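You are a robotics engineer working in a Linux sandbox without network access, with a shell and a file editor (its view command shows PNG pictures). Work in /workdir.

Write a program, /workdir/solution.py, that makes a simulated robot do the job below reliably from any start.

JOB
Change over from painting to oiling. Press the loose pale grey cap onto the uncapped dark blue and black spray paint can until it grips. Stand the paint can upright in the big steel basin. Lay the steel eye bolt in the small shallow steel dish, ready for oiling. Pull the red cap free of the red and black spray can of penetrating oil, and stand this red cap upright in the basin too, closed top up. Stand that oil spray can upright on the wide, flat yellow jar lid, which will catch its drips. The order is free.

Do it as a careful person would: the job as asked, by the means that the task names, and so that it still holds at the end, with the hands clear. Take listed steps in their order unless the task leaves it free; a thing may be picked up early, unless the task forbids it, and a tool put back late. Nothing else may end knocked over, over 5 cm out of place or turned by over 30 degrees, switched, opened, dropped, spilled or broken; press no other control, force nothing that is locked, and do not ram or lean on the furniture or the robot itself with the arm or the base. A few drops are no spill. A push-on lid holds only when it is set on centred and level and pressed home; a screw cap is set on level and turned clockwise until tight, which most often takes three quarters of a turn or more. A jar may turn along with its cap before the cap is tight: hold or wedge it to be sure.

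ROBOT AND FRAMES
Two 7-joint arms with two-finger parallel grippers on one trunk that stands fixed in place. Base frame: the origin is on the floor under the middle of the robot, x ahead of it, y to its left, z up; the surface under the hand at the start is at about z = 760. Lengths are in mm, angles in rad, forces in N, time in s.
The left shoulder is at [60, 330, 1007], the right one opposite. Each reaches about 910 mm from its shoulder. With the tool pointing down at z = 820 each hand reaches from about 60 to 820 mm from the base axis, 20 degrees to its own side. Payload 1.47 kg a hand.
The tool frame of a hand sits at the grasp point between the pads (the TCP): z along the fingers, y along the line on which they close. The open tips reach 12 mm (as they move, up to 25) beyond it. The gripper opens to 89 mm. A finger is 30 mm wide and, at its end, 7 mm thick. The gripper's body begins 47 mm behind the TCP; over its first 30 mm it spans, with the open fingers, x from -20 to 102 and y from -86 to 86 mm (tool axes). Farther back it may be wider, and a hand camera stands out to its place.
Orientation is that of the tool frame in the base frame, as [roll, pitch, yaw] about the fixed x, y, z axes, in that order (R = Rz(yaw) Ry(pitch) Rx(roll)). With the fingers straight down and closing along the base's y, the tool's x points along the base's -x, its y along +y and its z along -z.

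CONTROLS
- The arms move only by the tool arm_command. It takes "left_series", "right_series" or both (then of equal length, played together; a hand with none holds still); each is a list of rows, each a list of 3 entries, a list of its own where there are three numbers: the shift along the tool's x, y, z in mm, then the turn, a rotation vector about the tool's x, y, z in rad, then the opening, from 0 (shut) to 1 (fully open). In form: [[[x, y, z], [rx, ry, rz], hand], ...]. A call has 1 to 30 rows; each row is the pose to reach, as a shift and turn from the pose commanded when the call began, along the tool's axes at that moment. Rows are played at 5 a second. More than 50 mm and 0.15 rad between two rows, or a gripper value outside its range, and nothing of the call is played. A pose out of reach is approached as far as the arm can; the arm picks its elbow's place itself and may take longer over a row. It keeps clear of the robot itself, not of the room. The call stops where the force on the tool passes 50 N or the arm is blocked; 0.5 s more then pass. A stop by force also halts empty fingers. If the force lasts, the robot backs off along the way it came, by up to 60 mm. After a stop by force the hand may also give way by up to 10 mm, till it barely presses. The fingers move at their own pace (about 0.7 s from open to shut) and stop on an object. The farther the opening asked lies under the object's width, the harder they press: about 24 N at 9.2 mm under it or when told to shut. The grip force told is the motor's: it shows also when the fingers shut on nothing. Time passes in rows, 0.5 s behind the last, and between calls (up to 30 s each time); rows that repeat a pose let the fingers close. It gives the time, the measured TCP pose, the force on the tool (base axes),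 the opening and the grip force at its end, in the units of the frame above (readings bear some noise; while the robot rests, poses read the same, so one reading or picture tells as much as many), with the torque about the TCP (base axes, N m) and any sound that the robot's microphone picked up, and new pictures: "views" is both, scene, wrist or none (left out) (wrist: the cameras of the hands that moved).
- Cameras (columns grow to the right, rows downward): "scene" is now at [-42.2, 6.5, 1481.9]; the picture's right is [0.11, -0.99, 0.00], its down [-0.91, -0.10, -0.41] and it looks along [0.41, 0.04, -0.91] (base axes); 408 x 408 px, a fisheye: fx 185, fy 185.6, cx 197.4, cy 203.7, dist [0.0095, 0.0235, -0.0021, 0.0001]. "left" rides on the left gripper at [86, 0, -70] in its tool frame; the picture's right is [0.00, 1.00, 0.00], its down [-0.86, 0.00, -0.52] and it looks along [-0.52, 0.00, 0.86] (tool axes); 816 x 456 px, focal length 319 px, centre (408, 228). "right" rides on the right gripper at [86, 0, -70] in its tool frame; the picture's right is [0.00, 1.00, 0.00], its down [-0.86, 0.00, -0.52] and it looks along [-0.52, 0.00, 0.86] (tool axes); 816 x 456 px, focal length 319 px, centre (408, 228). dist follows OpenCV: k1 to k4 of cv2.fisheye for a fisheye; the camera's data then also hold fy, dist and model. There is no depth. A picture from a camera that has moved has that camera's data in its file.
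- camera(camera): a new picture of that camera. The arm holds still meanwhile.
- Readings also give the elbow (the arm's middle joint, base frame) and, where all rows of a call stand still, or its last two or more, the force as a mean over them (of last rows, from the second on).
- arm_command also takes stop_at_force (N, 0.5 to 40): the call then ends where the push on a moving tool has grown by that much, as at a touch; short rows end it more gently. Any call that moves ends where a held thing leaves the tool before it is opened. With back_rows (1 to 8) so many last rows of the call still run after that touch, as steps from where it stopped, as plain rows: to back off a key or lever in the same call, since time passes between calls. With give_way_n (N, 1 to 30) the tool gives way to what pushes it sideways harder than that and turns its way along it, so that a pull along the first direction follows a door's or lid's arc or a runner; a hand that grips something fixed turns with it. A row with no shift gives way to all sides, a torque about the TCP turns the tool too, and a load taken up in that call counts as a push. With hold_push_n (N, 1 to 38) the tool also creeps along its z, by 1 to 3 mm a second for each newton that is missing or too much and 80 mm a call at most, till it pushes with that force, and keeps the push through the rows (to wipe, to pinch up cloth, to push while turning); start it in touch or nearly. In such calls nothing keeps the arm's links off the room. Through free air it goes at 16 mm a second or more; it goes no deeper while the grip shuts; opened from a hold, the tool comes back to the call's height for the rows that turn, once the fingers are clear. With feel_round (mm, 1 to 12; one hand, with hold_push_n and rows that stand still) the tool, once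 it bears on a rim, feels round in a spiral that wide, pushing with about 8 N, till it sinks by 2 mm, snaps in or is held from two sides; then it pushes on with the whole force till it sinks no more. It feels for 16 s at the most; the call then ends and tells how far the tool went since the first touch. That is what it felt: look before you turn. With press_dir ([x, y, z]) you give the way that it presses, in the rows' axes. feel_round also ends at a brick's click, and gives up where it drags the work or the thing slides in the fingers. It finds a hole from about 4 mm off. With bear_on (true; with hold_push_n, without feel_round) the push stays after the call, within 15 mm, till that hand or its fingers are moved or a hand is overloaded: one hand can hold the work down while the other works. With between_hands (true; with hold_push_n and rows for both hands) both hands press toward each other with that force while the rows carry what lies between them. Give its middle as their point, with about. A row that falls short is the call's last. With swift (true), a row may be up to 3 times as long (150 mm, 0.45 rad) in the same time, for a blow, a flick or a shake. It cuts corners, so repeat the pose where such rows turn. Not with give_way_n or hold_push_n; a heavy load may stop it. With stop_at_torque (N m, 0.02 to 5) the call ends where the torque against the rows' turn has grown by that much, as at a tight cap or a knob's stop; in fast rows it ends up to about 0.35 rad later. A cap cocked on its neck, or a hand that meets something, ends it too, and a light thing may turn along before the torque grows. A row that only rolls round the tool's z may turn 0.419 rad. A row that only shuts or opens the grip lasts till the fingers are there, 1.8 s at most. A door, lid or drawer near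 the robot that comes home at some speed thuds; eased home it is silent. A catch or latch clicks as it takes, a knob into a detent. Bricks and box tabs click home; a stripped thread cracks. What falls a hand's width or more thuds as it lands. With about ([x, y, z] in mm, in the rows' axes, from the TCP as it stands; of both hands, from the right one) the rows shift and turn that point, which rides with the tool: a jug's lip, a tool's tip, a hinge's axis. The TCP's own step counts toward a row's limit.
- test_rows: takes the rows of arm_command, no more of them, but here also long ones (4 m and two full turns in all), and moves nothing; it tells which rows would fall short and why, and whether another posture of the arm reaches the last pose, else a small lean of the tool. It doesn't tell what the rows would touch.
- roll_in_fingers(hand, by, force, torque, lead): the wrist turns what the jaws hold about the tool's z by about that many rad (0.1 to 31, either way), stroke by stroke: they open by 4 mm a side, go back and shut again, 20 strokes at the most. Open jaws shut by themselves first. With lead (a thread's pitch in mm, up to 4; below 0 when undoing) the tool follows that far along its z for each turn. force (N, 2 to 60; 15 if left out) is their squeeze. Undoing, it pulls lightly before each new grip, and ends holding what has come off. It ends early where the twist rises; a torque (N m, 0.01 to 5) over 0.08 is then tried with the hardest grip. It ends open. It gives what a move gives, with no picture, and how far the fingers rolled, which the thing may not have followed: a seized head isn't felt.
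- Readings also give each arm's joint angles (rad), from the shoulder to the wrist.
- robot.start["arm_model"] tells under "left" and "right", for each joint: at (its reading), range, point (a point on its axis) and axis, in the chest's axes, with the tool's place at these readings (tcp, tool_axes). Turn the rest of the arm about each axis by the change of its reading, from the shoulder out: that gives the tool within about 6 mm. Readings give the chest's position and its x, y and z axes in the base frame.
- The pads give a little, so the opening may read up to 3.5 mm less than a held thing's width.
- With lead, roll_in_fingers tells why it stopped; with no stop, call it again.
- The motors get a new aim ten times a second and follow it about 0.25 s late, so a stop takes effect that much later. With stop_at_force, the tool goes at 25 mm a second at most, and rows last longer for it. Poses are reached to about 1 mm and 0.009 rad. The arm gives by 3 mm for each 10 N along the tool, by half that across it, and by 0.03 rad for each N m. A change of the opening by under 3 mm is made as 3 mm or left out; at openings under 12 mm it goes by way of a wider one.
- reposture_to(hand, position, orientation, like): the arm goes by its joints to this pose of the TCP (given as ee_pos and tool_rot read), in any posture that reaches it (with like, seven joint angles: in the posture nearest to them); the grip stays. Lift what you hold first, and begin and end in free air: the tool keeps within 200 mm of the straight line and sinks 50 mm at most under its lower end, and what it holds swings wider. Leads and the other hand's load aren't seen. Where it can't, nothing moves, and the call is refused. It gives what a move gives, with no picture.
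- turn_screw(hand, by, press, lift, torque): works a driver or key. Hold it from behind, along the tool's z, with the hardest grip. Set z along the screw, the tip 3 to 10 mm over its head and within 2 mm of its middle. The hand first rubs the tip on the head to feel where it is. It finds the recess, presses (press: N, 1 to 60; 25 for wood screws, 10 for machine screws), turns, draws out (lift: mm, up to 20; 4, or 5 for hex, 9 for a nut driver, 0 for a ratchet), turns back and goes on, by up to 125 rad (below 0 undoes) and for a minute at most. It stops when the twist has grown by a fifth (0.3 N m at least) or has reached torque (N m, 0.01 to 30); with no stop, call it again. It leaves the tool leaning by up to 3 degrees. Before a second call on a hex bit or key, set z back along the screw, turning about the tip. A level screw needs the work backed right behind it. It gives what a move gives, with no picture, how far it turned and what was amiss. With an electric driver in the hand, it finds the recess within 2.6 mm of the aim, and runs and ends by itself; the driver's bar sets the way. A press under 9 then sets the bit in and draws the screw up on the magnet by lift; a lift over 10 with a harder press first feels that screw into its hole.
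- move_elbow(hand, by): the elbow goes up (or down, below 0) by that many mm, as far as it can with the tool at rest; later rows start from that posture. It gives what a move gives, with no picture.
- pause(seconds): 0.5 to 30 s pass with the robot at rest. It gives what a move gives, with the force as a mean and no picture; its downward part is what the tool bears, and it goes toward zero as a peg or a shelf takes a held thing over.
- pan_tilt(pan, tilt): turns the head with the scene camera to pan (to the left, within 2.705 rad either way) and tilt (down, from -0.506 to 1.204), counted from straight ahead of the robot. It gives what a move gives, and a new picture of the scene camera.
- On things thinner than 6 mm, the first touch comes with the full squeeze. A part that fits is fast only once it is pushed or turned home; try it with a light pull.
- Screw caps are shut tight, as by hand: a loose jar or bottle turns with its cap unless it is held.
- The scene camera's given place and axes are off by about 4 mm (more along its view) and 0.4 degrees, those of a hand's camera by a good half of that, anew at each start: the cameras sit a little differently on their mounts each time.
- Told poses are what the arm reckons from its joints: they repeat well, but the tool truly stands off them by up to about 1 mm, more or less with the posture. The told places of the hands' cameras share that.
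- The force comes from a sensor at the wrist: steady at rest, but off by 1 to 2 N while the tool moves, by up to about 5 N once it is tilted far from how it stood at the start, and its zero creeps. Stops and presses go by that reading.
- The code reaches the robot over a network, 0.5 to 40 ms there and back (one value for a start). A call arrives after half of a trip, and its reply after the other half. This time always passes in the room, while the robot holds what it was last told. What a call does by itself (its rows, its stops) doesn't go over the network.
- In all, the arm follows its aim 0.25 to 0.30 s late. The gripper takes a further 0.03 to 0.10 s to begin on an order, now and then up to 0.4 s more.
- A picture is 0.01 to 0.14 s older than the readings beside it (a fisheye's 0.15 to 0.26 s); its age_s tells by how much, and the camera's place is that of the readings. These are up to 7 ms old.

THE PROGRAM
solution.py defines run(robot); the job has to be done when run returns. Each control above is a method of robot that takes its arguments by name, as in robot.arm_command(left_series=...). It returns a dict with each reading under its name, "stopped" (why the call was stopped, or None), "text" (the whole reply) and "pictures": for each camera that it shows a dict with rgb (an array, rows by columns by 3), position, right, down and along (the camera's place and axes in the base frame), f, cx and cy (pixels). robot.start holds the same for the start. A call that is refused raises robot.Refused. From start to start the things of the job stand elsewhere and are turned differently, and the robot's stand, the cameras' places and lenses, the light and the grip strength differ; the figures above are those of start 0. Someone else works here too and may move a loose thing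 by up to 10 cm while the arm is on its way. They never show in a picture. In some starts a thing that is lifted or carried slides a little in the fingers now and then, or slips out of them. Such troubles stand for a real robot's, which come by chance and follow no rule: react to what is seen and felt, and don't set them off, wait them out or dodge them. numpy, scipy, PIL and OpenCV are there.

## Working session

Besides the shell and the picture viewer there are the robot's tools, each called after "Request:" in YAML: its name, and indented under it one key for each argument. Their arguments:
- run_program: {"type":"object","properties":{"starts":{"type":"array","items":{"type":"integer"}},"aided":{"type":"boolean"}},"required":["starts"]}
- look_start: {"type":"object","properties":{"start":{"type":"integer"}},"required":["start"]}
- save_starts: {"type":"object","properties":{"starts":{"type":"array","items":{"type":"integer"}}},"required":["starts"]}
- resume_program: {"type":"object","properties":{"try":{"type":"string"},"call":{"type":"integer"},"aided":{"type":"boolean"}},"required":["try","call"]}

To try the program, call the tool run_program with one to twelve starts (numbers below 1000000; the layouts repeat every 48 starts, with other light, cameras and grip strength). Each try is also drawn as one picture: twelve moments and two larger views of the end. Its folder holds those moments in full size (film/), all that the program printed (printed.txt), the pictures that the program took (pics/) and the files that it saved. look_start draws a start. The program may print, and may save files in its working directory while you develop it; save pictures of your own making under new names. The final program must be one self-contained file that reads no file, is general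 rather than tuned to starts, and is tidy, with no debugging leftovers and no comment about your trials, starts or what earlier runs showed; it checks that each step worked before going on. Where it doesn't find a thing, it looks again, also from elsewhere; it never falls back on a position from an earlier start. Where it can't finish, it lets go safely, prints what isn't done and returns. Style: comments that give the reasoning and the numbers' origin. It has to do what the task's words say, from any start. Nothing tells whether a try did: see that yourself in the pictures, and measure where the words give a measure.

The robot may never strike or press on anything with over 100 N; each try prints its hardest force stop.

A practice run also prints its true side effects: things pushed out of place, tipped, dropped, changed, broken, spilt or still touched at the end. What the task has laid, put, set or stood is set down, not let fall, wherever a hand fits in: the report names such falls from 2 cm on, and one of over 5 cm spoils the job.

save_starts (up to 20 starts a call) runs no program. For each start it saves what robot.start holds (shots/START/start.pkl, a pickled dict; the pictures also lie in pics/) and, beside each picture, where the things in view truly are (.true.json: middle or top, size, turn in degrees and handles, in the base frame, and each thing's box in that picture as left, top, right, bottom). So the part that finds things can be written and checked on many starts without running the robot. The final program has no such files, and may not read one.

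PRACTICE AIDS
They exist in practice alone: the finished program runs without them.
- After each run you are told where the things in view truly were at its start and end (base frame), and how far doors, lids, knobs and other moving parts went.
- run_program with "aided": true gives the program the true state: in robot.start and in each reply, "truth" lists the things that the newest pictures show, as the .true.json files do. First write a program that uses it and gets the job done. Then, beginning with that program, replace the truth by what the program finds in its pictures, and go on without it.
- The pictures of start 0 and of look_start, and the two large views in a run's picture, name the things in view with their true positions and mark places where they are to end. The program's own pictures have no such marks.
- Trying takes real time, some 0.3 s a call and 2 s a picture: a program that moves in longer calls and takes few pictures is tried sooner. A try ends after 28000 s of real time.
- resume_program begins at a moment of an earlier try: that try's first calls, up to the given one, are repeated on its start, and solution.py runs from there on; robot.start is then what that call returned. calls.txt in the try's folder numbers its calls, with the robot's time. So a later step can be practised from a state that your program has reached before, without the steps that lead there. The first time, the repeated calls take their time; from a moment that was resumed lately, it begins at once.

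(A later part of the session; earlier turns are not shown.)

```bash
cd /workdir; for r in 1079 1083; do echo == $r; grep -v 'camera 0\| V0\| V1' runs/063_start$r/log.txt | grep -B7 -A3 'slipped' | cut -c1-230; done; echo == 1085;  grep -v 'camera 0\| V0\| V1' runs/063_start1085/log.txt | grep -B16 -A1 'came off' | cut -c1-230
```

```text
== 1079
56 t88.8 r arm_co 1 set_opening<pull_cap<uncap_oil_can<attempt [550.3  58.9 919.2] [ 0. 10. 75.] F [ 1.6 -0.2  1.4] gap 64.8 23.4 - E1234   
57 t93.3 r arm_co 20 pull_cap<uncap_oil_can<attempt<perform [549.8  59.8 959.1] [-0. 10. 75.] F [-0.5  0.4 -0.1] gap 64.8 23.0 - E1242  ['heard: pop'] 
58 t94.3 r arm_co 2 move<pull_cap<uncap_oil_can<attempt [549.2  59.3 983.8] [-0. 10. 75.] F [ 0.1  0.2 -0.2] gap 64.8 22.8 red cap E1244   
59 t95.2 l arm_co 1 set_opening<uncap_oil_can<attempt<perform [550.4  60.1 846. ] [   0.   78. -105.] F [ 0.9 -0.8  0.2] gap 88.4 0.0 - E1184   
60 t97.9 l arm_co 11 move<uncap_oil_can<attempt<perform [ 581.3  177.5 1140.7] [  -0.   78. -105.] F [ 1.2 -0.5  0.5] gap 88.4 0.0 - E1249   
61 t100.1 l repost 0 reposture<uncap_oil_can<attempt<perform<work [ 419.9  520.2 1140.5] [ 0. 30.  0.] F [ 1.1  0.2 -0.7] gap 88.4 0.2 - E1282   
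62 t105.5 r arm_co 22 move<carry<bring<set_down [663.5 -57.2 893.9] [-0. 10. 71.] F [-0.4  0.6  0.1] gap 54.0 0.2 red cap E1201  ['heard: thud'] stopped in row 22 (right hand): the held thing left the tool; the commanded pose is n
62 ##   the red cap slipped from the fingers
63 t106.7 r arm_co 1 set_opening<attempt<perform<work [663.4 -57.2 893.9] [-0. 10. 71.] F [-0.4  0.5  0.3] gap 88.8 0.1 - E1201   
64 t109.2 r pause 0 attempt<perform<work<run<<module> [663.4 -57.2 893.9] [-0. 10. 71.] F [-0.3  0.5  0.2] gap 88.8 0.1 - E1201   
65 t111.1 r arm_co 7 move<park<travel<survey [ 663.6  -56.8 1140.1] [ 0. 30. 71.] F [-0.9  0.5  0.5] gap 88.8 0.0 - E1245   
--
102 t171.5 r arm_co 1 move<approach<grip<take [430.6  -5.6 845.3] [-0. 20. 15.] F [-0.3 -0.2  0.6] gap 88.8 0.1 - E1260   
104 t172.4 r arm_co 1 move<approach<grip<take [432.3  -5.3 838. ] [-0. 20. 15.] F [-0.5 -0.1  0.7] gap 88.8 0.2 - E1259   
105 t173.2 r arm_co 1 move<approach<grip<take [431.8  -4.8 839.8] [-0. 20. 15.] F [-0.4  0.   0.6] gap 88.8 0.0 - E1259   
106 t175.9 r arm_co 11 feel<approach<grip<take [448.7  -0.1 791.1] [-0. 20. 15.] F [-0.8 -0.1  0.6] gap 88.8 0.1 - E1239   
108 t177.2 r arm_co 1 set_opening<grip<take<cap_paint_can [448.9  -0.1 790.7] [-0. 20. 15.] F [-0.6 -0.3  0.4] gap 65.1 23.1 - E1238   
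109 t178.4 r arm_co 3 move<take<cap_paint_can<attempt [448.7  -0.9 832.8] [-0. 20. 15.] F [-0.6  0.2  0.3] gap 65.1 22.6 grey cap E1252   
110 t181.3 r arm_co 22 move<carry<bring<cap_paint_can [ 450.7  -10.  1019.8] [ 0. 20. 16.] F [-0.4 -0.3  0.5] gap 54.0 0.1 grey cap E1273  ['heard: thud'] stopped in row 13 (right hand): the held thing left the tool; the commanded
110 ##   the grey cap slipped from the fingers
111 t182.5 r arm_co 1 set_opening<attempt<perform<work [ 450.2   -9.4 1019.5] [ 0. 20. 16.] F [-0.5 -0.1  0.5] gap 88.8 0.0 - E1273  ['heard: thud'] 
112 t185.0 r pause 0 attempt<perform<work<run<<module> [ 450.2   -9.4 1019.5] [ 0. 20. 16.] F [-0.5  0.   0.4] gap 88.8 0.1 - E1273   
113 t186.3 r arm_co 4 move<park<travel<survey [ 450.7  -11.  1139.9] [ 0. 30. 16.] F [-0.6 -0.4  0.2] gap 88.8 0.1 - E1264   
== 1083
99 t155.5 l arm_co 4 move<approach<grip<take [523.6  17.1 882.2] [  0.  20. -30.] F [-0.2 -0.3 -1.2] gap 88.7 0.2 - E1275   
101 t157.2 l arm_co 1 move<approach<grip<take [531.5  10.6 849. ] [ -0.  20. -30.] F [-0.3 -0.5 -1.1] gap 88.7 0.1 - E1260   
103 t158.1 l arm_co 1 move<approach<grip<take [534.1   8.4 840.5] [ -0.  20. -30.] F [-0.5 -0.4 -1. ] gap 88.7 0.0 - E1255   
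104 t160.9 l arm_co 11 feel<approach<grip<take [548.3  -0.4 791.5] [ -0.  20. -30.] F [-0.5 -0.4 -1.1] gap 88.7 0.1 - E1228   
106 t162.2 l arm_co 1 set_opening<grip<take<cap_paint_can [548.5  -0.1 791.5] [ -0.  20. -30.] F [-0.4 -0.5 -1.2] gap 65.6 19.9 - E1228   
107 t163.3 l arm_co 3 move<take<cap_paint_can<attempt [548.9  -0.3 834.3] [  0.  20. -30.] F [-0.5 -0.3 -1. ] gap 65.6 20.6 grey cap E1244   
108 t165.6 l arm_co 22 move<carry<bring<cap_paint_can [563.7  52.1 837. ] [ -0.  20. -30.] F [-0.4 -0.5  0.2] gap 54.1 0.4 grey cap E1251   stopped in row 7 (left hand): the held thing left the tool; the commanded pose is now the 
108 ##   the grey cap slipped from the fingers
109 t166.8 l arm_co 1 set_opening<attempt<perform<work [563.8  52.2 837. ] [ -0.  20. -30.] F [-0.4 -0.4 -1. ] gap 88.7 0.1 - E1251   
110 t169.3 l pause 0 attempt<perform<work<run<<module> [563.8  52.2 837. ] [ -0.  20. -30.] F [-0.4 -0.3 -1.2] gap 88.7 0.0 - E1251   
111 t172.3 l arm_co 12 move<travel<survey<attempt [ 499.2  219.6 1140.3] [-0. 35.  0.] F [-0.3 -0.5 -1.5] gap 88.7 0.0 - E1262   
== 1085
116 t195.1 l arm_co 22 feel<cap_paint_can<attempt<perform [705.  -42.7 935.4] [ -0.  21. -30.] F [-0.3 -1.1  1.3] gap 64.8 21.1 grey cap E1174  ['heard: snap'] stopped in row 17 (left hand): the force on the tool changed by as muc
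117 t196.3 l arm_co 1 set_opening<release<cap_paint_can<attempt [704.8 -41.4 935.2] [ -0.  20. -30.] F [ 0.1 -0.4  0.9] gap 88.8 0.1 - E1172   
118 t198.2 l arm_co 3 move<release<cap_paint_can<attempt [ 676.3  -25.7 1022.9] [ -0.  20. -30.] F [ 0.1 -0.1  0.8] gap 88.8 0.1 - E1215   
119 ## Next: stand the paint can in the basin
120 t201.1 l arm_co 3 move<park<travel<approach [ 677.4  -26.1 1139.8] [ -0.  29. -30.] F [-0.2 -0.2  0.6] gap 88.8 0.1 - E1234   
121 t203.2 l repost 0 reposture<park<travel<approach<grip [ 419.1  519.2 1139. ] [ 0. 30. -0.] F [-0.4 -1.2  0.7] gap 88.8 0.0 - E1281   
122 t207.3 r arm_co 14 move<travel<approach<grip [ 675.4  -60.4 1028.1] [-0. 20. 30.] F [ 0.2 -0.4  0.6] gap 88.8 0.0 - E1245   
123 t208.9 r arm_co 1 move<approach<grip<take [ 674.2  -58.7 1026.7] [-0. 20. 30.] F [ 0.7 -0.4  0.7] gap 88.8 0.2 - E1246   
125 t210.1 r arm_co 1 move<approach<grip<take [684.5 -52.8 993.9] [-0. 20. 30.] F [ 0.4 -0.5  0.1] gap 88.8 0.0 - E1234   
127 t211.1 r arm_co 1 move<approach<grip<take [687.3 -51.4 987.2] [ 0. 20. 30.] F [ 0.1 -0.4  0.9] gap 88.8 0.0 - E1230   
128 t211.9 r arm_co 1 move<approach<grip<take [689.2 -51.6 988.3] [ 0. 20. 30.] F [ 0.3 -0.4  0.6] gap 88.8 0.1 - E1229   
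129 t214.6 r arm_co 11 feel<approach<grip<take [704.2 -42.2 938.2] [ 0. 20. 30.] F [ 0.2 -0.3  0.4] gap 88.8 0.1 - E1209   
131 t215.9 r arm_co 1 set_opening<grip<take<transfer [704.2 -42.4 938.5] [ 0. 20. 30.] F [ 0.1 -0.6  0.8] gap 65.6 21.7 - E1209   
132 t216.9 r arm_co 2 move<take<transfer<stand_in_basin [703.7 -42.5 957.7] [ 0. 20. 30.] F [ 0.4 -0.3 -3.7] gap 65.6 20.7 capped paint can E1213   
133 t218.7 r arm_co 16 carry<bring<set_down<transfer [704.7 -42.7 976.1] [-0. 20. 30.] F [-0.1 -0.4  0.7] gap 66.4 0.0 capped paint can E1215  ['heard: pop'] stopped in row 2 (right hand): the force on the tool changed by as much 
134 t219.5 r arm_co 1 move<weigh<carry<bring [704.7 -43.1 975.7] [-0. 20. 30.] F [ 0.5 -1.   1.7] gap 64.8 20.5 capped paint can E1215   
134 ##   the grey cap came off by itself
135 t224.6 r arm_co 22 move<carry<bring<set_down [564.8  23.  915.2] [ 0. 20. 30.] F [ 0.2 -0.4  0.4] gap 64.8 21.1 grey cap E1263   
```

View /workdir/runs/063_start1079/film.png

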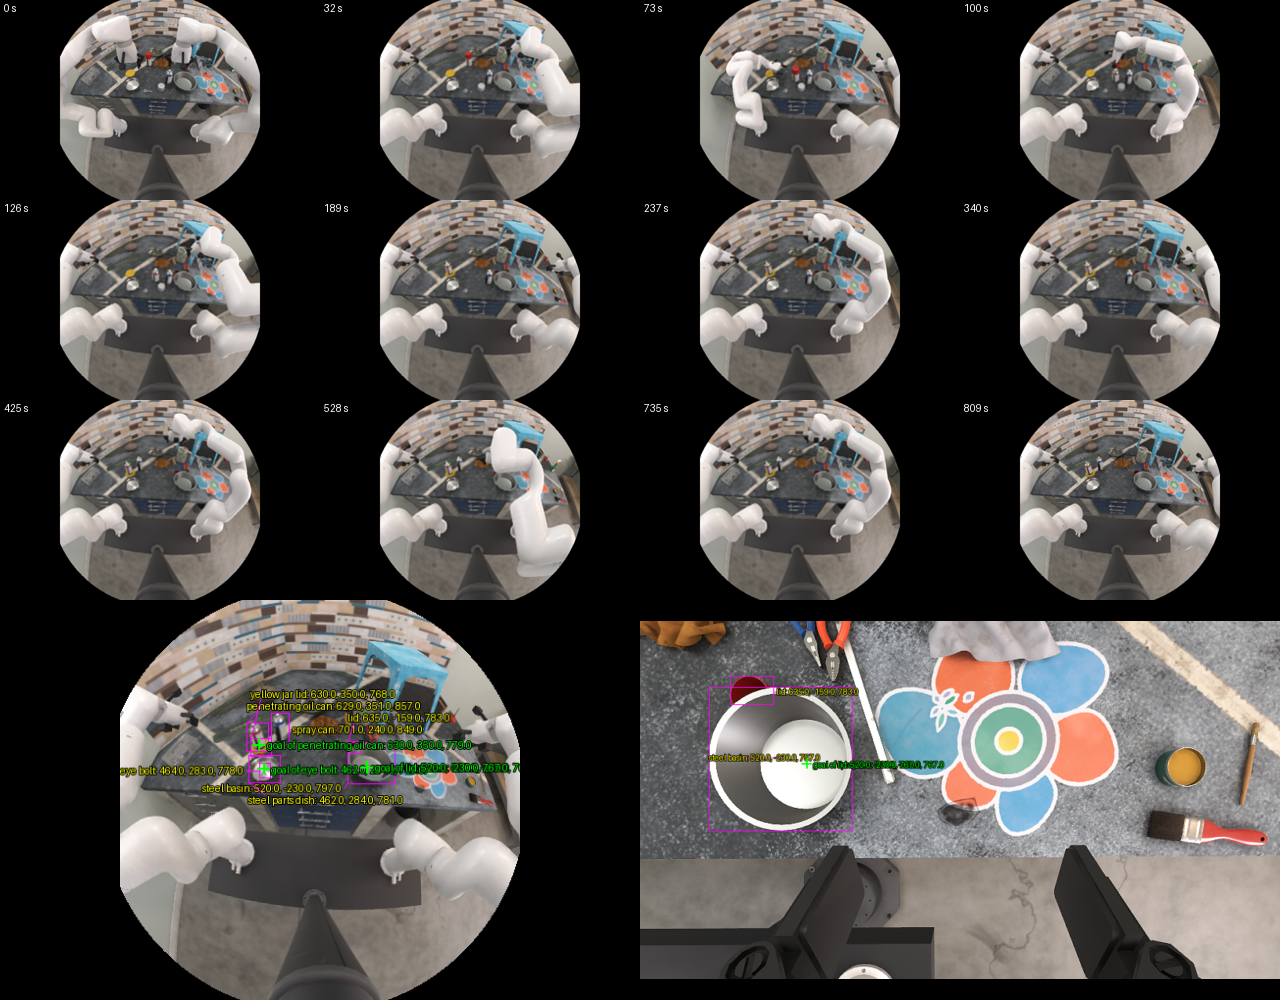

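```bash
cd /workdir; ls; wc -l src/*.py; cat dev/build.sh; cp -r src src_v6
```

```text
dev
pics
runs
shots
solution.py
src
src_v1
src_v2
src_v3
src_v4
src_v5
start0
  206 src/1_things.py
  265 src/2_arm.py
  335 src/3_sight.py
  150 src/3b_scene.py
  328 src/4_plan.py
  570 src/5_job.py
 1854 total
cd /workdir && cat src/1_things.py src/2_arm.py src/3_sight.py src/3b_scene.py src/4_plan.py src/5_job.py > dev/final.py
if [ "$1" = final ]; then cp dev/final.py solution.py; else cat dev/final.py dev/log.py dev/watch.py $1 > solution.py; fi
python -m pyflakes solution.py 2>/dev/null | head; python -c "import ast;ast.parse(open('/workdir/solution.py').read())"
```

```bash
cd /workdir; cat src/1_things.py src/2_arm.py
```

```text
"""Change over from painting to oiling.

The program keeps a model of where the things of the job are, found by fitting
their known shapes to the pictures of the two hand cameras.  A loop picks the
first part of the job that the model shows as not done, plans it against that
model, and looks again before each grasp and after each release.  So a thing
that was moved, or that slipped from the fingers, is simply found and taken anew.

Lengths are in mm and angles in rad, in the base frame unless said otherwise.
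"""
import math
import re
from collections import Counter, namedtuple
from contextlib import suppress

import cv2
import numpy as np
from scipy.spatial import ConvexHull, cKDTree
from scipy.spatial.transform import Rotation

BENCH = 760.0  # height of the work surface, from the job's description
UP = np.array([0.0, 0.0, 1.0])
DEG = math.pi / 180


class Trouble(Exception):
    """A step did not go as planned; the job goes on after a fresh look."""


class Changed(Trouble):
    """Something is not where the plan had it; this is no failure, the plan is made anew."""


class Dropped(Trouble):
    """A load has left the fingers."""

    def __init__(self, kind, arm):
        super().__init__(f"the {kind} slipped from the fingers")
        self.kind, self.arm = kind, arm


class FellShort(Trouble):
    """An arm could not follow its rows."""


class OutOfReach(Trouble):
    """No grasp or no place was found for a thing."""

    def __init__(self, name):
        super().__init__(f"no hand can do that with the {name}")
        self.name = name


def bearing(vector):
    vector = np.asarray(vector)
    return np.arctan2(vector[..., 1], vector[..., 0])


def level(angle):
    """The level unit vector(s) with this bearing."""
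    return np.stack([np.cos(angle), np.sin(angle), np.zeros_like(angle)], -1)


def wrap(angle):
    return (angle + np.pi) % (2 * np.pi) - np.pi


def apart(a, b):
    """Distance as seen from above."""
    return np.linalg.norm(np.asarray(a)[..., :2] - np.asarray(b)[..., :2], axis=-1)


def unit(vector):
    return vector / (np.linalg.norm(vector, axis=-1, keepdims=True) + 1e-9)


def square_to(axis):
    """Two unit vectors square to each axis and to each other; the first is level."""
    first = unit(np.cross(axis, UP + [1e-5, 0, 0]))
    return first, np.cross(axis, first)


# ---------------------------------------------------------------------------
# The things.  Outer sizes are the objects' own; rims, steps and labels were
# measured in close pictures.
# ---------------------------------------------------------------------------

MOST_SLIDE = 42.0  # a thing that slides down by this much is out of the fingers

# radius, length: the cylinder that holds the shape.  grip: where along the axis the
# TCP goes.  carry: how high it is carried over the bench.  floor: the height at which
# things stand on or in it.  walls: for a vessel, (inner radius, height) of its stepped inside.
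Shape = namedtuple("Shape", "radius length grip carry floor walls", defaults=(None,) * 4)
SHAPES = {
    # A bare can is held 39 under its nozzle: the palm, 47 behind the TCP, stays off the
    # nozzle and the pads still reach the cylinder below the dome.  Cans are carried so
    # low that the pads are still on the cylinder should one slide down on to the bench.
    "paint can": Shape(33, 179, 140, 15),
    "oil can": Shape(33, 162, 123, 15),
    # A cap is held so high that the tips, up to 25 under the TCP, end above its rim.
    "capped paint can": Shape(33, 199, 179, 20),
    "capped oil can": Shape(33, 176, 159, 20),
    # A cap alone is too light for a slide to be felt, so it must clear things however it hangs.
    "grey cap": Shape(33, 51, 31, MOST_SLIDE),
    "red cap": Shape(33, 46, 29, MOST_SLIDE),
    # The bolt's foot is the middle of its eye; it is held on the shank beside the eye.
    "eye bolt": Shape(16, 69, 36, 15),
    "yellow lid": Shape(56, 16, floor=16),
    "basin": Shape(116, 75, floor=5, walls=((85, 25), (91, 50), (98, 75))),
    "dish": Shape(75, 42, floor=14, walls=((65, 42),)),
}
CAP_OF = {"paint can": "grey cap", "oil can": "red cap"}
BOLT_RADIUS = 4.0  # of the wire of eye and shank


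class Thing:
    """A shape somewhere: the middle of its foot and the unit axis from foot to top."""

    def __init__(self, kind, foot, axis=UP):
        self.kind = kind
        self.shape = SHAPES[kind]
        self.foot = np.array(foot, float)
        self.axis = np.array(axis, float)

    def at(self, height):
        return self.foot + height * self.axis

    @property
    def middle(self):
        return self.at(self.shape.length / 2)

    @property
    def lying(self):
        return abs(self.axis[2]) < 0.5

    @property
    def toppled(self):
        return self.axis[2] < 0.5 and self.kind != "eye bolt"

    @property
    def base(self):
        """The point under its middle, on what it rests on."""
        if self.kind == "eye bolt":
            return self.at((self.shape.length - self.shape.radius) / 2) - BOLT_RADIUS * UP
        return self.middle - UP * (self.shape.radius if self.lying else self.shape.length / 2)

    def settled(self):
        """The same thing with its axis truly level or plumb."""
        axis = level(bearing(self.axis)) if self.lying else UP * np.sign(self.axis[2])
        return Thing(self.kind, self.middle - axis * self.shape.length / 2, axis)

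    def into_tool(self, pose):
        turn = rotation(pose)
        return Thing(self.kind, (self.foot - pose[:3]) @ turn, self.axis @ turn)

    def out_of_tool(self, pose):
        turn = rotation(pose)
        return Thing(self.kind, pose[:3] + turn @ self.foot, turn @ self.axis)

    def points(self):
        """Points on its surface, close enough together to test for collisions."""
        heights = np.linspace(0, self.shape.length, 2 + int(self.shape.length / 30))
        first, second = square_to(self.axis)
        if self.kind == "eye bolt":
            heights[0] = -self.shape.radius
        radius = BOLT_RADIUS if self.kind == "eye bolt" else self.shape.radius
        angles = np.arange(12)[:, None] * 30 * DEG
        ring = radius * (np.cos(angles) * first + np.sin(angles) * second)
        return (self.foot + heights[:, None, None] * self.axis + ring).reshape(-1, 3)

    def prisms(self, points):
        """The thing as upright prisms: for each, the points' level distance and its top."""
        radius, length, *_, walls = self.shape
        if walls:
            out = apart(points, self.foot)
            return [(np.maximum(inner - out, out - radius), self.foot[2] + top)
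                    for inner, top in walls]
        if not self.lying:
            return [(apart(points, self.middle) - radius,
                     max(self.foot[2], self.at(length)[2]))]
        way = level(bearing(self.axis))
        offset = points - self.middle
        half = np.ptp(self.points() @ way) / 2 + (radius / 2 if self.kind == "eye bolt" else 0)
        beside = np.maximum(abs(offset @ way) - half, abs(offset @ np.cross(UP, way)) - radius)
        return [(beside, self.points()[:, 2].max())]


def clearance(points, things):
    """The least distance between the points (last axis but one) and any of the things."""
    least = np.full(points.shape[:-1], 1e3)
    for thing in things:
        for beside, top in thing.prisms(points):
            gap = np.hypot(np.maximum(beside, 0), np.maximum(points[..., 2] - top, 0))
            least = np.minimum(least, gap)
    return least.min(-1)


def lift_needed(points, things=(), margin=0, spare=0):
    """How far the points must rise to clear the bench, and by the spare the things within the margin."""
    floor = np.full(points.shape[:-1], BENCH)
    for thing in things:
        for beside, top in thing.prisms(points):
            floor = np.where(beside < margin, np.maximum(floor, top + spare), floor)
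    return (floor - points[..., 2]).max(-1)


# ---------------------------------------------------------------------------
# The arms.  A pose is [x, y, z, tilt, lean, heading]: at zero angles the fingers
# point down with the camera on the +x side; heading turns the hand about the
# vertical, lean swings the fingers toward the camera's side, tilt swings them
# sideways.  Without tilt the fingers close along a level line.
# ---------------------------------------------------------------------------

FULL_OPENING = 89.0
FULL_SQUEEZE = 12.0  # asked this far under a thing's width, the grip is at its hardest
FREE_STEP, TURN_STEP = 40.0, 0.13  # a row, safely under its limits of 50 and 0.15
CARRY_STEP = 18.0  # a row; at this speed a thing that slips is not flung
TRAVEL_HEIGHT = BENCH + 250  # the tips pass 25 over the tallest thing, the capped paint can


def rotation(pose):
    pose = np.asarray(pose, float)
    angles = np.stack([np.pi + pose[..., 3], -pose[..., 4], pose[..., 5]], -1)
    turns = Rotation.from_euler("xyz", angles.reshape(-1, 3)).as_matrix()
    return turns.reshape(pose.shape[:-1] + (3, 3))


def placed(points, poses):
    """Points of the tool frame in the base frame, for each pose."""
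    poses = np.asarray(poses)
    return poses[..., None, :3] + points @ np.swapaxes(rotation(poses), -1, -2)


def shifted(poses, by):
    poses = np.array(poses, float)
    poses[..., :3] += by
    return poses


def backed(poses, distance):
    """The poses drawn back along the fingers."""
    return shifted(poses, -distance * rotation(poses)[..., 2])


def between(waypoints, step):
    """Poses along the waypoints, one for each row, without the first."""
    poses = []
    for a, b in zip(waypoints[:-1], waypoints[1:]):
        count = max(np.linalg.norm(b[:3] - a[:3]) / step, abs(b[3:] - a[3:]).sum() / TURN_STEP)
        poses += list(np.linspace(a, b, math.ceil(count) + 1)[1:])
    return np.array(poses or [waypoints[-1]])


def tip_reach(gap):
    """How far the tips stand beyond the TCP (measured by touching the bench)."""
    return np.interp(gap, [25, 45, 66, 89], [25.0, 23.6, 19.6, 12.3])


def box(xs, ys, zs):
    return np.stack(np.meshgrid(xs, ys, zs), -1).reshape(-1, 3).astype(float)


def hand_points(gap):
    """The hand's outline in the tool frame, measured with the other hand's camera."""
    tip, half = tip_reach(gap), gap / 2
    knuckle = np.interp(gap, [30, 66, 89], [66, 80, 86]), np.interp(gap, [30, 89], [-48, -70])
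    side = np.vstack([
        box([-15, 15], [half, half + 7], [tip]),
        box([-15, 15], [half + 13], [tip - 12, tip - 30, tip - 48]),
        box([0], [knuckle[0]], [knuckle[1]]),
        box([0], [(knuckle[0] + half + 13) / 2], [(knuckle[1] + tip - 48) / 2]),
        box([-25, 25], [17, 52], [-47]),
        box([-36, 36], [20, 48], [-85, -120, -150]),
        box([-58], [18], [-84, -122]),
        box([-33, 33], [22], [-185]),
        box([0], [45], [-185]),
        np.array([[98, 14, -69], [111, 14, -87], [75, 14, -83], [88, 14, -101], [60, 5, -111]]),
    ])
    return np.vstack([side, side * [1, -1, 1]])


class Chain:
    """One arm's kinematics, from the model that the robot gives; works on many poses at once."""

    LIMIT_MARGIN = 0.12  # kept from each joint's stops
    LEAST_BEND = 0.8  # the elbow is straight at 0.4, where the arm no longer follows well
    # A wrist bent farther back than this does not straighten on the way out: the
    # forearm rolls over instead, and in that posture the arm reaches less far.
    LEAST_PITCH = -0.15

    def __init__(self, start, side):
        model, chest = start["arm_model"][side], np.array(start["chest position"])
        self.at = np.array(model["at"])
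        self.points, self.axes = np.array(model["point"]) + chest, unit(np.array(model["axis"]))
        self.tcp, self.tool = np.array(model["tcp"]) + chest, np.array(model["tool_axes"]).T
        self.low, self.high = np.array(model["range"]).T + [[self.LIMIT_MARGIN], [-self.LIMIT_MARGIN]]
        self.low[3] = self.LEAST_BEND
        self.shoulder = self.points[0]
        self.sense = self.axes[0, 2]  # the two arms count their rolling joints opposite ways

    def forward(self, joints):
        turn, shift = np.tile(np.eye(3), (len(joints), 1, 1)), np.zeros((len(joints), 3))
        points, axes = [], []
        for point, axis, angle in zip(self.points, self.axes, (joints - self.at).T):
            points.append(turn @ point + shift)
            axes.append(turn @ axis)
            turn = turn @ Rotation.from_rotvec(angle[:, None] * axis).as_matrix()
            shift = points[-1] - turn @ point
        return turn @ self.tcp + shift, turn @ self.tool, np.stack(points, 1), np.stack(axes, 1)

    def outward(self, places):
        return bearing(np.asarray(places)[..., :3] - self.shoulder)

    def solve(self, poses, wrist_up=False, slack=1.2):
        """Joint angles for the poses, elbow up, and whether each pose is reached within the slack.

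        With wrist_up the forearm is rolled so that the wrist rides above a level hand.
        """
        poses = np.atleast_2d(poses)
        outward = self.outward(poses)
        joints = np.tile([0, 0.3, 0, 1.9, 0, 0, 0], (len(poses), 1))  # first guess: half stretched out
        joints[:, 0] = self.sense * outward
        joints[:, 5] = 0.9 - poses[:, 4] * np.cos(poses[:, 5] - outward)
        joints[:, 6] = self.sense * (outward - poses[:, 5])
        if wrist_up:
            joints[:, [1, 4, 5, 6]] = 0.6, 1.7, 1.3, -2.6
        joints = np.clip(joints, self.low, self.high)
        wanted = rotation(poses)
        for _ in range(30):  # damped least squares; 300 mm count as much as one radian
            tcp, tool, points, axes = self.forward(joints)
            twist = Rotation.from_matrix(wanted @ np.swapaxes(tool, 1, 2)).as_rotvec()
            error = np.hstack([(poses[:, :3] - tcp) / 300, twist])
            reached = np.linalg.norm(error, axis=1) < slack / 300
            if reached.all():
                break
            rates = np.concatenate([np.cross(axes, tcp[:, None] - points) / 300, axes], 2)
            normal = np.swapaxes(rates, 1, 2) @ rates + 0.003 * np.eye(6)
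            step = (rates @ np.linalg.solve(normal, error[..., None]))[..., 0]
            step /= np.maximum(1, abs(step).max(1, keepdims=True) / 0.35)
            joints = np.clip(joints + step, self.low, self.high)
        return joints, reached

    def wrist_points(self, joints):
        """The underside of the wrist and the forearm, which are about 50 in radius."""
        points = self.forward(joints)[2]
        elbow, wrist, flange = points[:, 3], points[:, 4], points[:, 6]
        spine = np.stack([wrist + (flange - wrist) / 2, wrist, wrist + (elbow - wrist) / 4], 1)
        skin = 50 * unit(np.vstack([box([-1, 0, 1], [-1, 0, 1], [-1]), box([-1, 1], [-1, 1], [0])]))
        return (spine[:, :, None] + skin).reshape(len(joints), -1, 3)


class Arm:
    """One arm: moves it by absolute poses and keeps track of what it holds."""

    def __init__(self, robot, side, readings):
        self.robot, self.side, self.readings = robot, side, readings
        self.chain = Chain(robot.start, side)
        self.pose = np.zeros(6)  # the commanded pose, from which a call's rows count
        self.pose = self.measured()
        self.opening = FULL_OPENING
        self.load = None  # the held Thing, in the tool frame
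        self.tare = 0.0  # the upward force that it read before it took that load
        self.heard = set()  # the sounds that its calls have told of
        self.unreached = []  # poses that it fell short of, whatever the model says
        self.sign = math.copysign(1, self.chain.shoulder[1])  # of y on its own side
        # Parked high and so far to its own side that the other hand may cross over.
        self.home = np.array([420, self.sign * 520, BENCH + 380, 0, 30 * DEG, 0])
        self.parked = False

    def read(self, name):
        return np.array(self.readings[f"{self.side}_{name}"], float)

    @property
    def gap(self):
        return float(self.read("finger_gap"))

    @property
    def grips(self):
        """Fingers that are told to squeeze stop short only if something is between them."""
        return self.gap >= self.opening + 3

    @property
    def weight(self):
        return self.tare - self.read("contact_force")[2]

    @property
    def awkward(self):
        """Its wrist is bent back or its elbow has sunk; neither comes right by itself."""
        return self.read("joint angles")[5] < Chain.LEAST_PITCH or self.read("elbow")[2] < self.chain.shoulder[2] - 50

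    def measured(self):
        roll, pitch, yaw = self.read("tool_rot")
        heading = self.pose[5] + wrap(yaw - self.pose[5])
        return np.r_[self.read("ee_pos"), wrap(roll - np.pi), -pitch, heading]

    def misses(self, pose, distance=4.0, angle=0.04):
        """Poses are reached to about 1 and 0.009 rad; four times that is a true miss."""
        miss = self.measured() - pose
        return np.linalg.norm(miss[:3]) > distance or abs(miss[3:]).max() > angle

    def call(self, control, **arguments):
        try:
            reply = getattr(self.robot, control)(**arguments)
        except self.robot.Refused as refusal:
            raise Trouble(f"the {self.side} arm refused {control}: {refusal}") from None
        self.readings.update(reply)
        for sounds in re.findall(r"heard: ([a-z, ]*)", reply["text"]):
            self.heard.update(re.findall(r"\w+", sounds))
        return reply

    def play(self, poses, **options):
        """Runs through the poses, one a row.  Returns why it was stopped, if it was."""
        for first in range(0, len(poses), 22):  # 22 rows turn by less than half a turn
            rows = poses[first:first + 22]
            base = rotation(self.pose)
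            shifts = (rows[:, :3] - self.pose[:3]) @ base
            turns = Rotation.from_matrix(base.T @ rotation(rows)).as_rotvec()
            series = [[shift.tolist(), turn.tolist(), self.opening / FULL_OPENING]
                      for shift, turn in zip(shifts, turns)]
            reply = self.call("arm_command", **{f"{self.side}_series": series}, **options)
            self.parked = False
            ended_early = reply["stopped"] or "out of reach" in reply["text"]
            self.pose = self.measured() if ended_early else rows[-1].copy()
            if self.load and not self.grips:
                kind, self.load = self.load.kind, None
                raise Dropped(kind, self)
            if reply["stopped"]:
                return reply["stopped"]
            if ended_early and self.misses(rows[-1]):
                self.unreached.append(poses[-1])
                raise FellShort(f"the {self.side} arm fell short of its aim")
        return None

    def move(self, *waypoints, within=3.0):
        """Moves through free air, more slowly with a load, and makes up for a small miss."""
        for _ in range(3):
            stopped = self.play(between([self.pose, *waypoints], CARRY_STEP if self.load else FREE_STEP))
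            if stopped:
                raise Trouble(f"the {self.side} arm was stopped: {stopped}")
            if not self.misses(waypoints[-1], within, 0.025):
                return
            self.pose, waypoints = self.measured(), waypoints[-1:]
        if self.misses(waypoints[-1]):
            raise Trouble(f"the {self.side} arm did not get to its aim")

    def feel(self, pose, force, step=2.0):
        """Creeps toward the pose; tells whether a touch of this force ended the way."""
        return bool(self.play(between([self.pose, pose], step), stop_at_force=force))

    def set_opening(self, opening):
        self.opening = float(np.clip(opening, 0, FULL_OPENING))
        self.play(self.pose[None])

    def reposture(self, pose, wrist_up=False):
        """Goes to a pose in free air by the joints, into a known posture."""
        joints, _ = self.chain.solve(pose, wrist_up)
        reply = self.call("reposture_to", hand=self.side, position=pose[:3].tolist(),
                          orientation=[wrap(np.pi + pose[3]), -pose[4], wrap(pose[5])],
                          like=joints[0].tolist())
        self.pose = pose.copy()
        self.parked = False
        if reply["stopped"] or np.linalg.norm(self.measured()[:3] - pose[:3]) > 5:
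            self.pose = self.measured()
            raise Trouble(f"the {self.side} arm did not reach its posture")

    def points(self):
        """The hand and its load, in the tool frame."""
        hand = hand_points(self.gap)
        return np.vstack([hand, self.load.points()]) if self.load else hand
```

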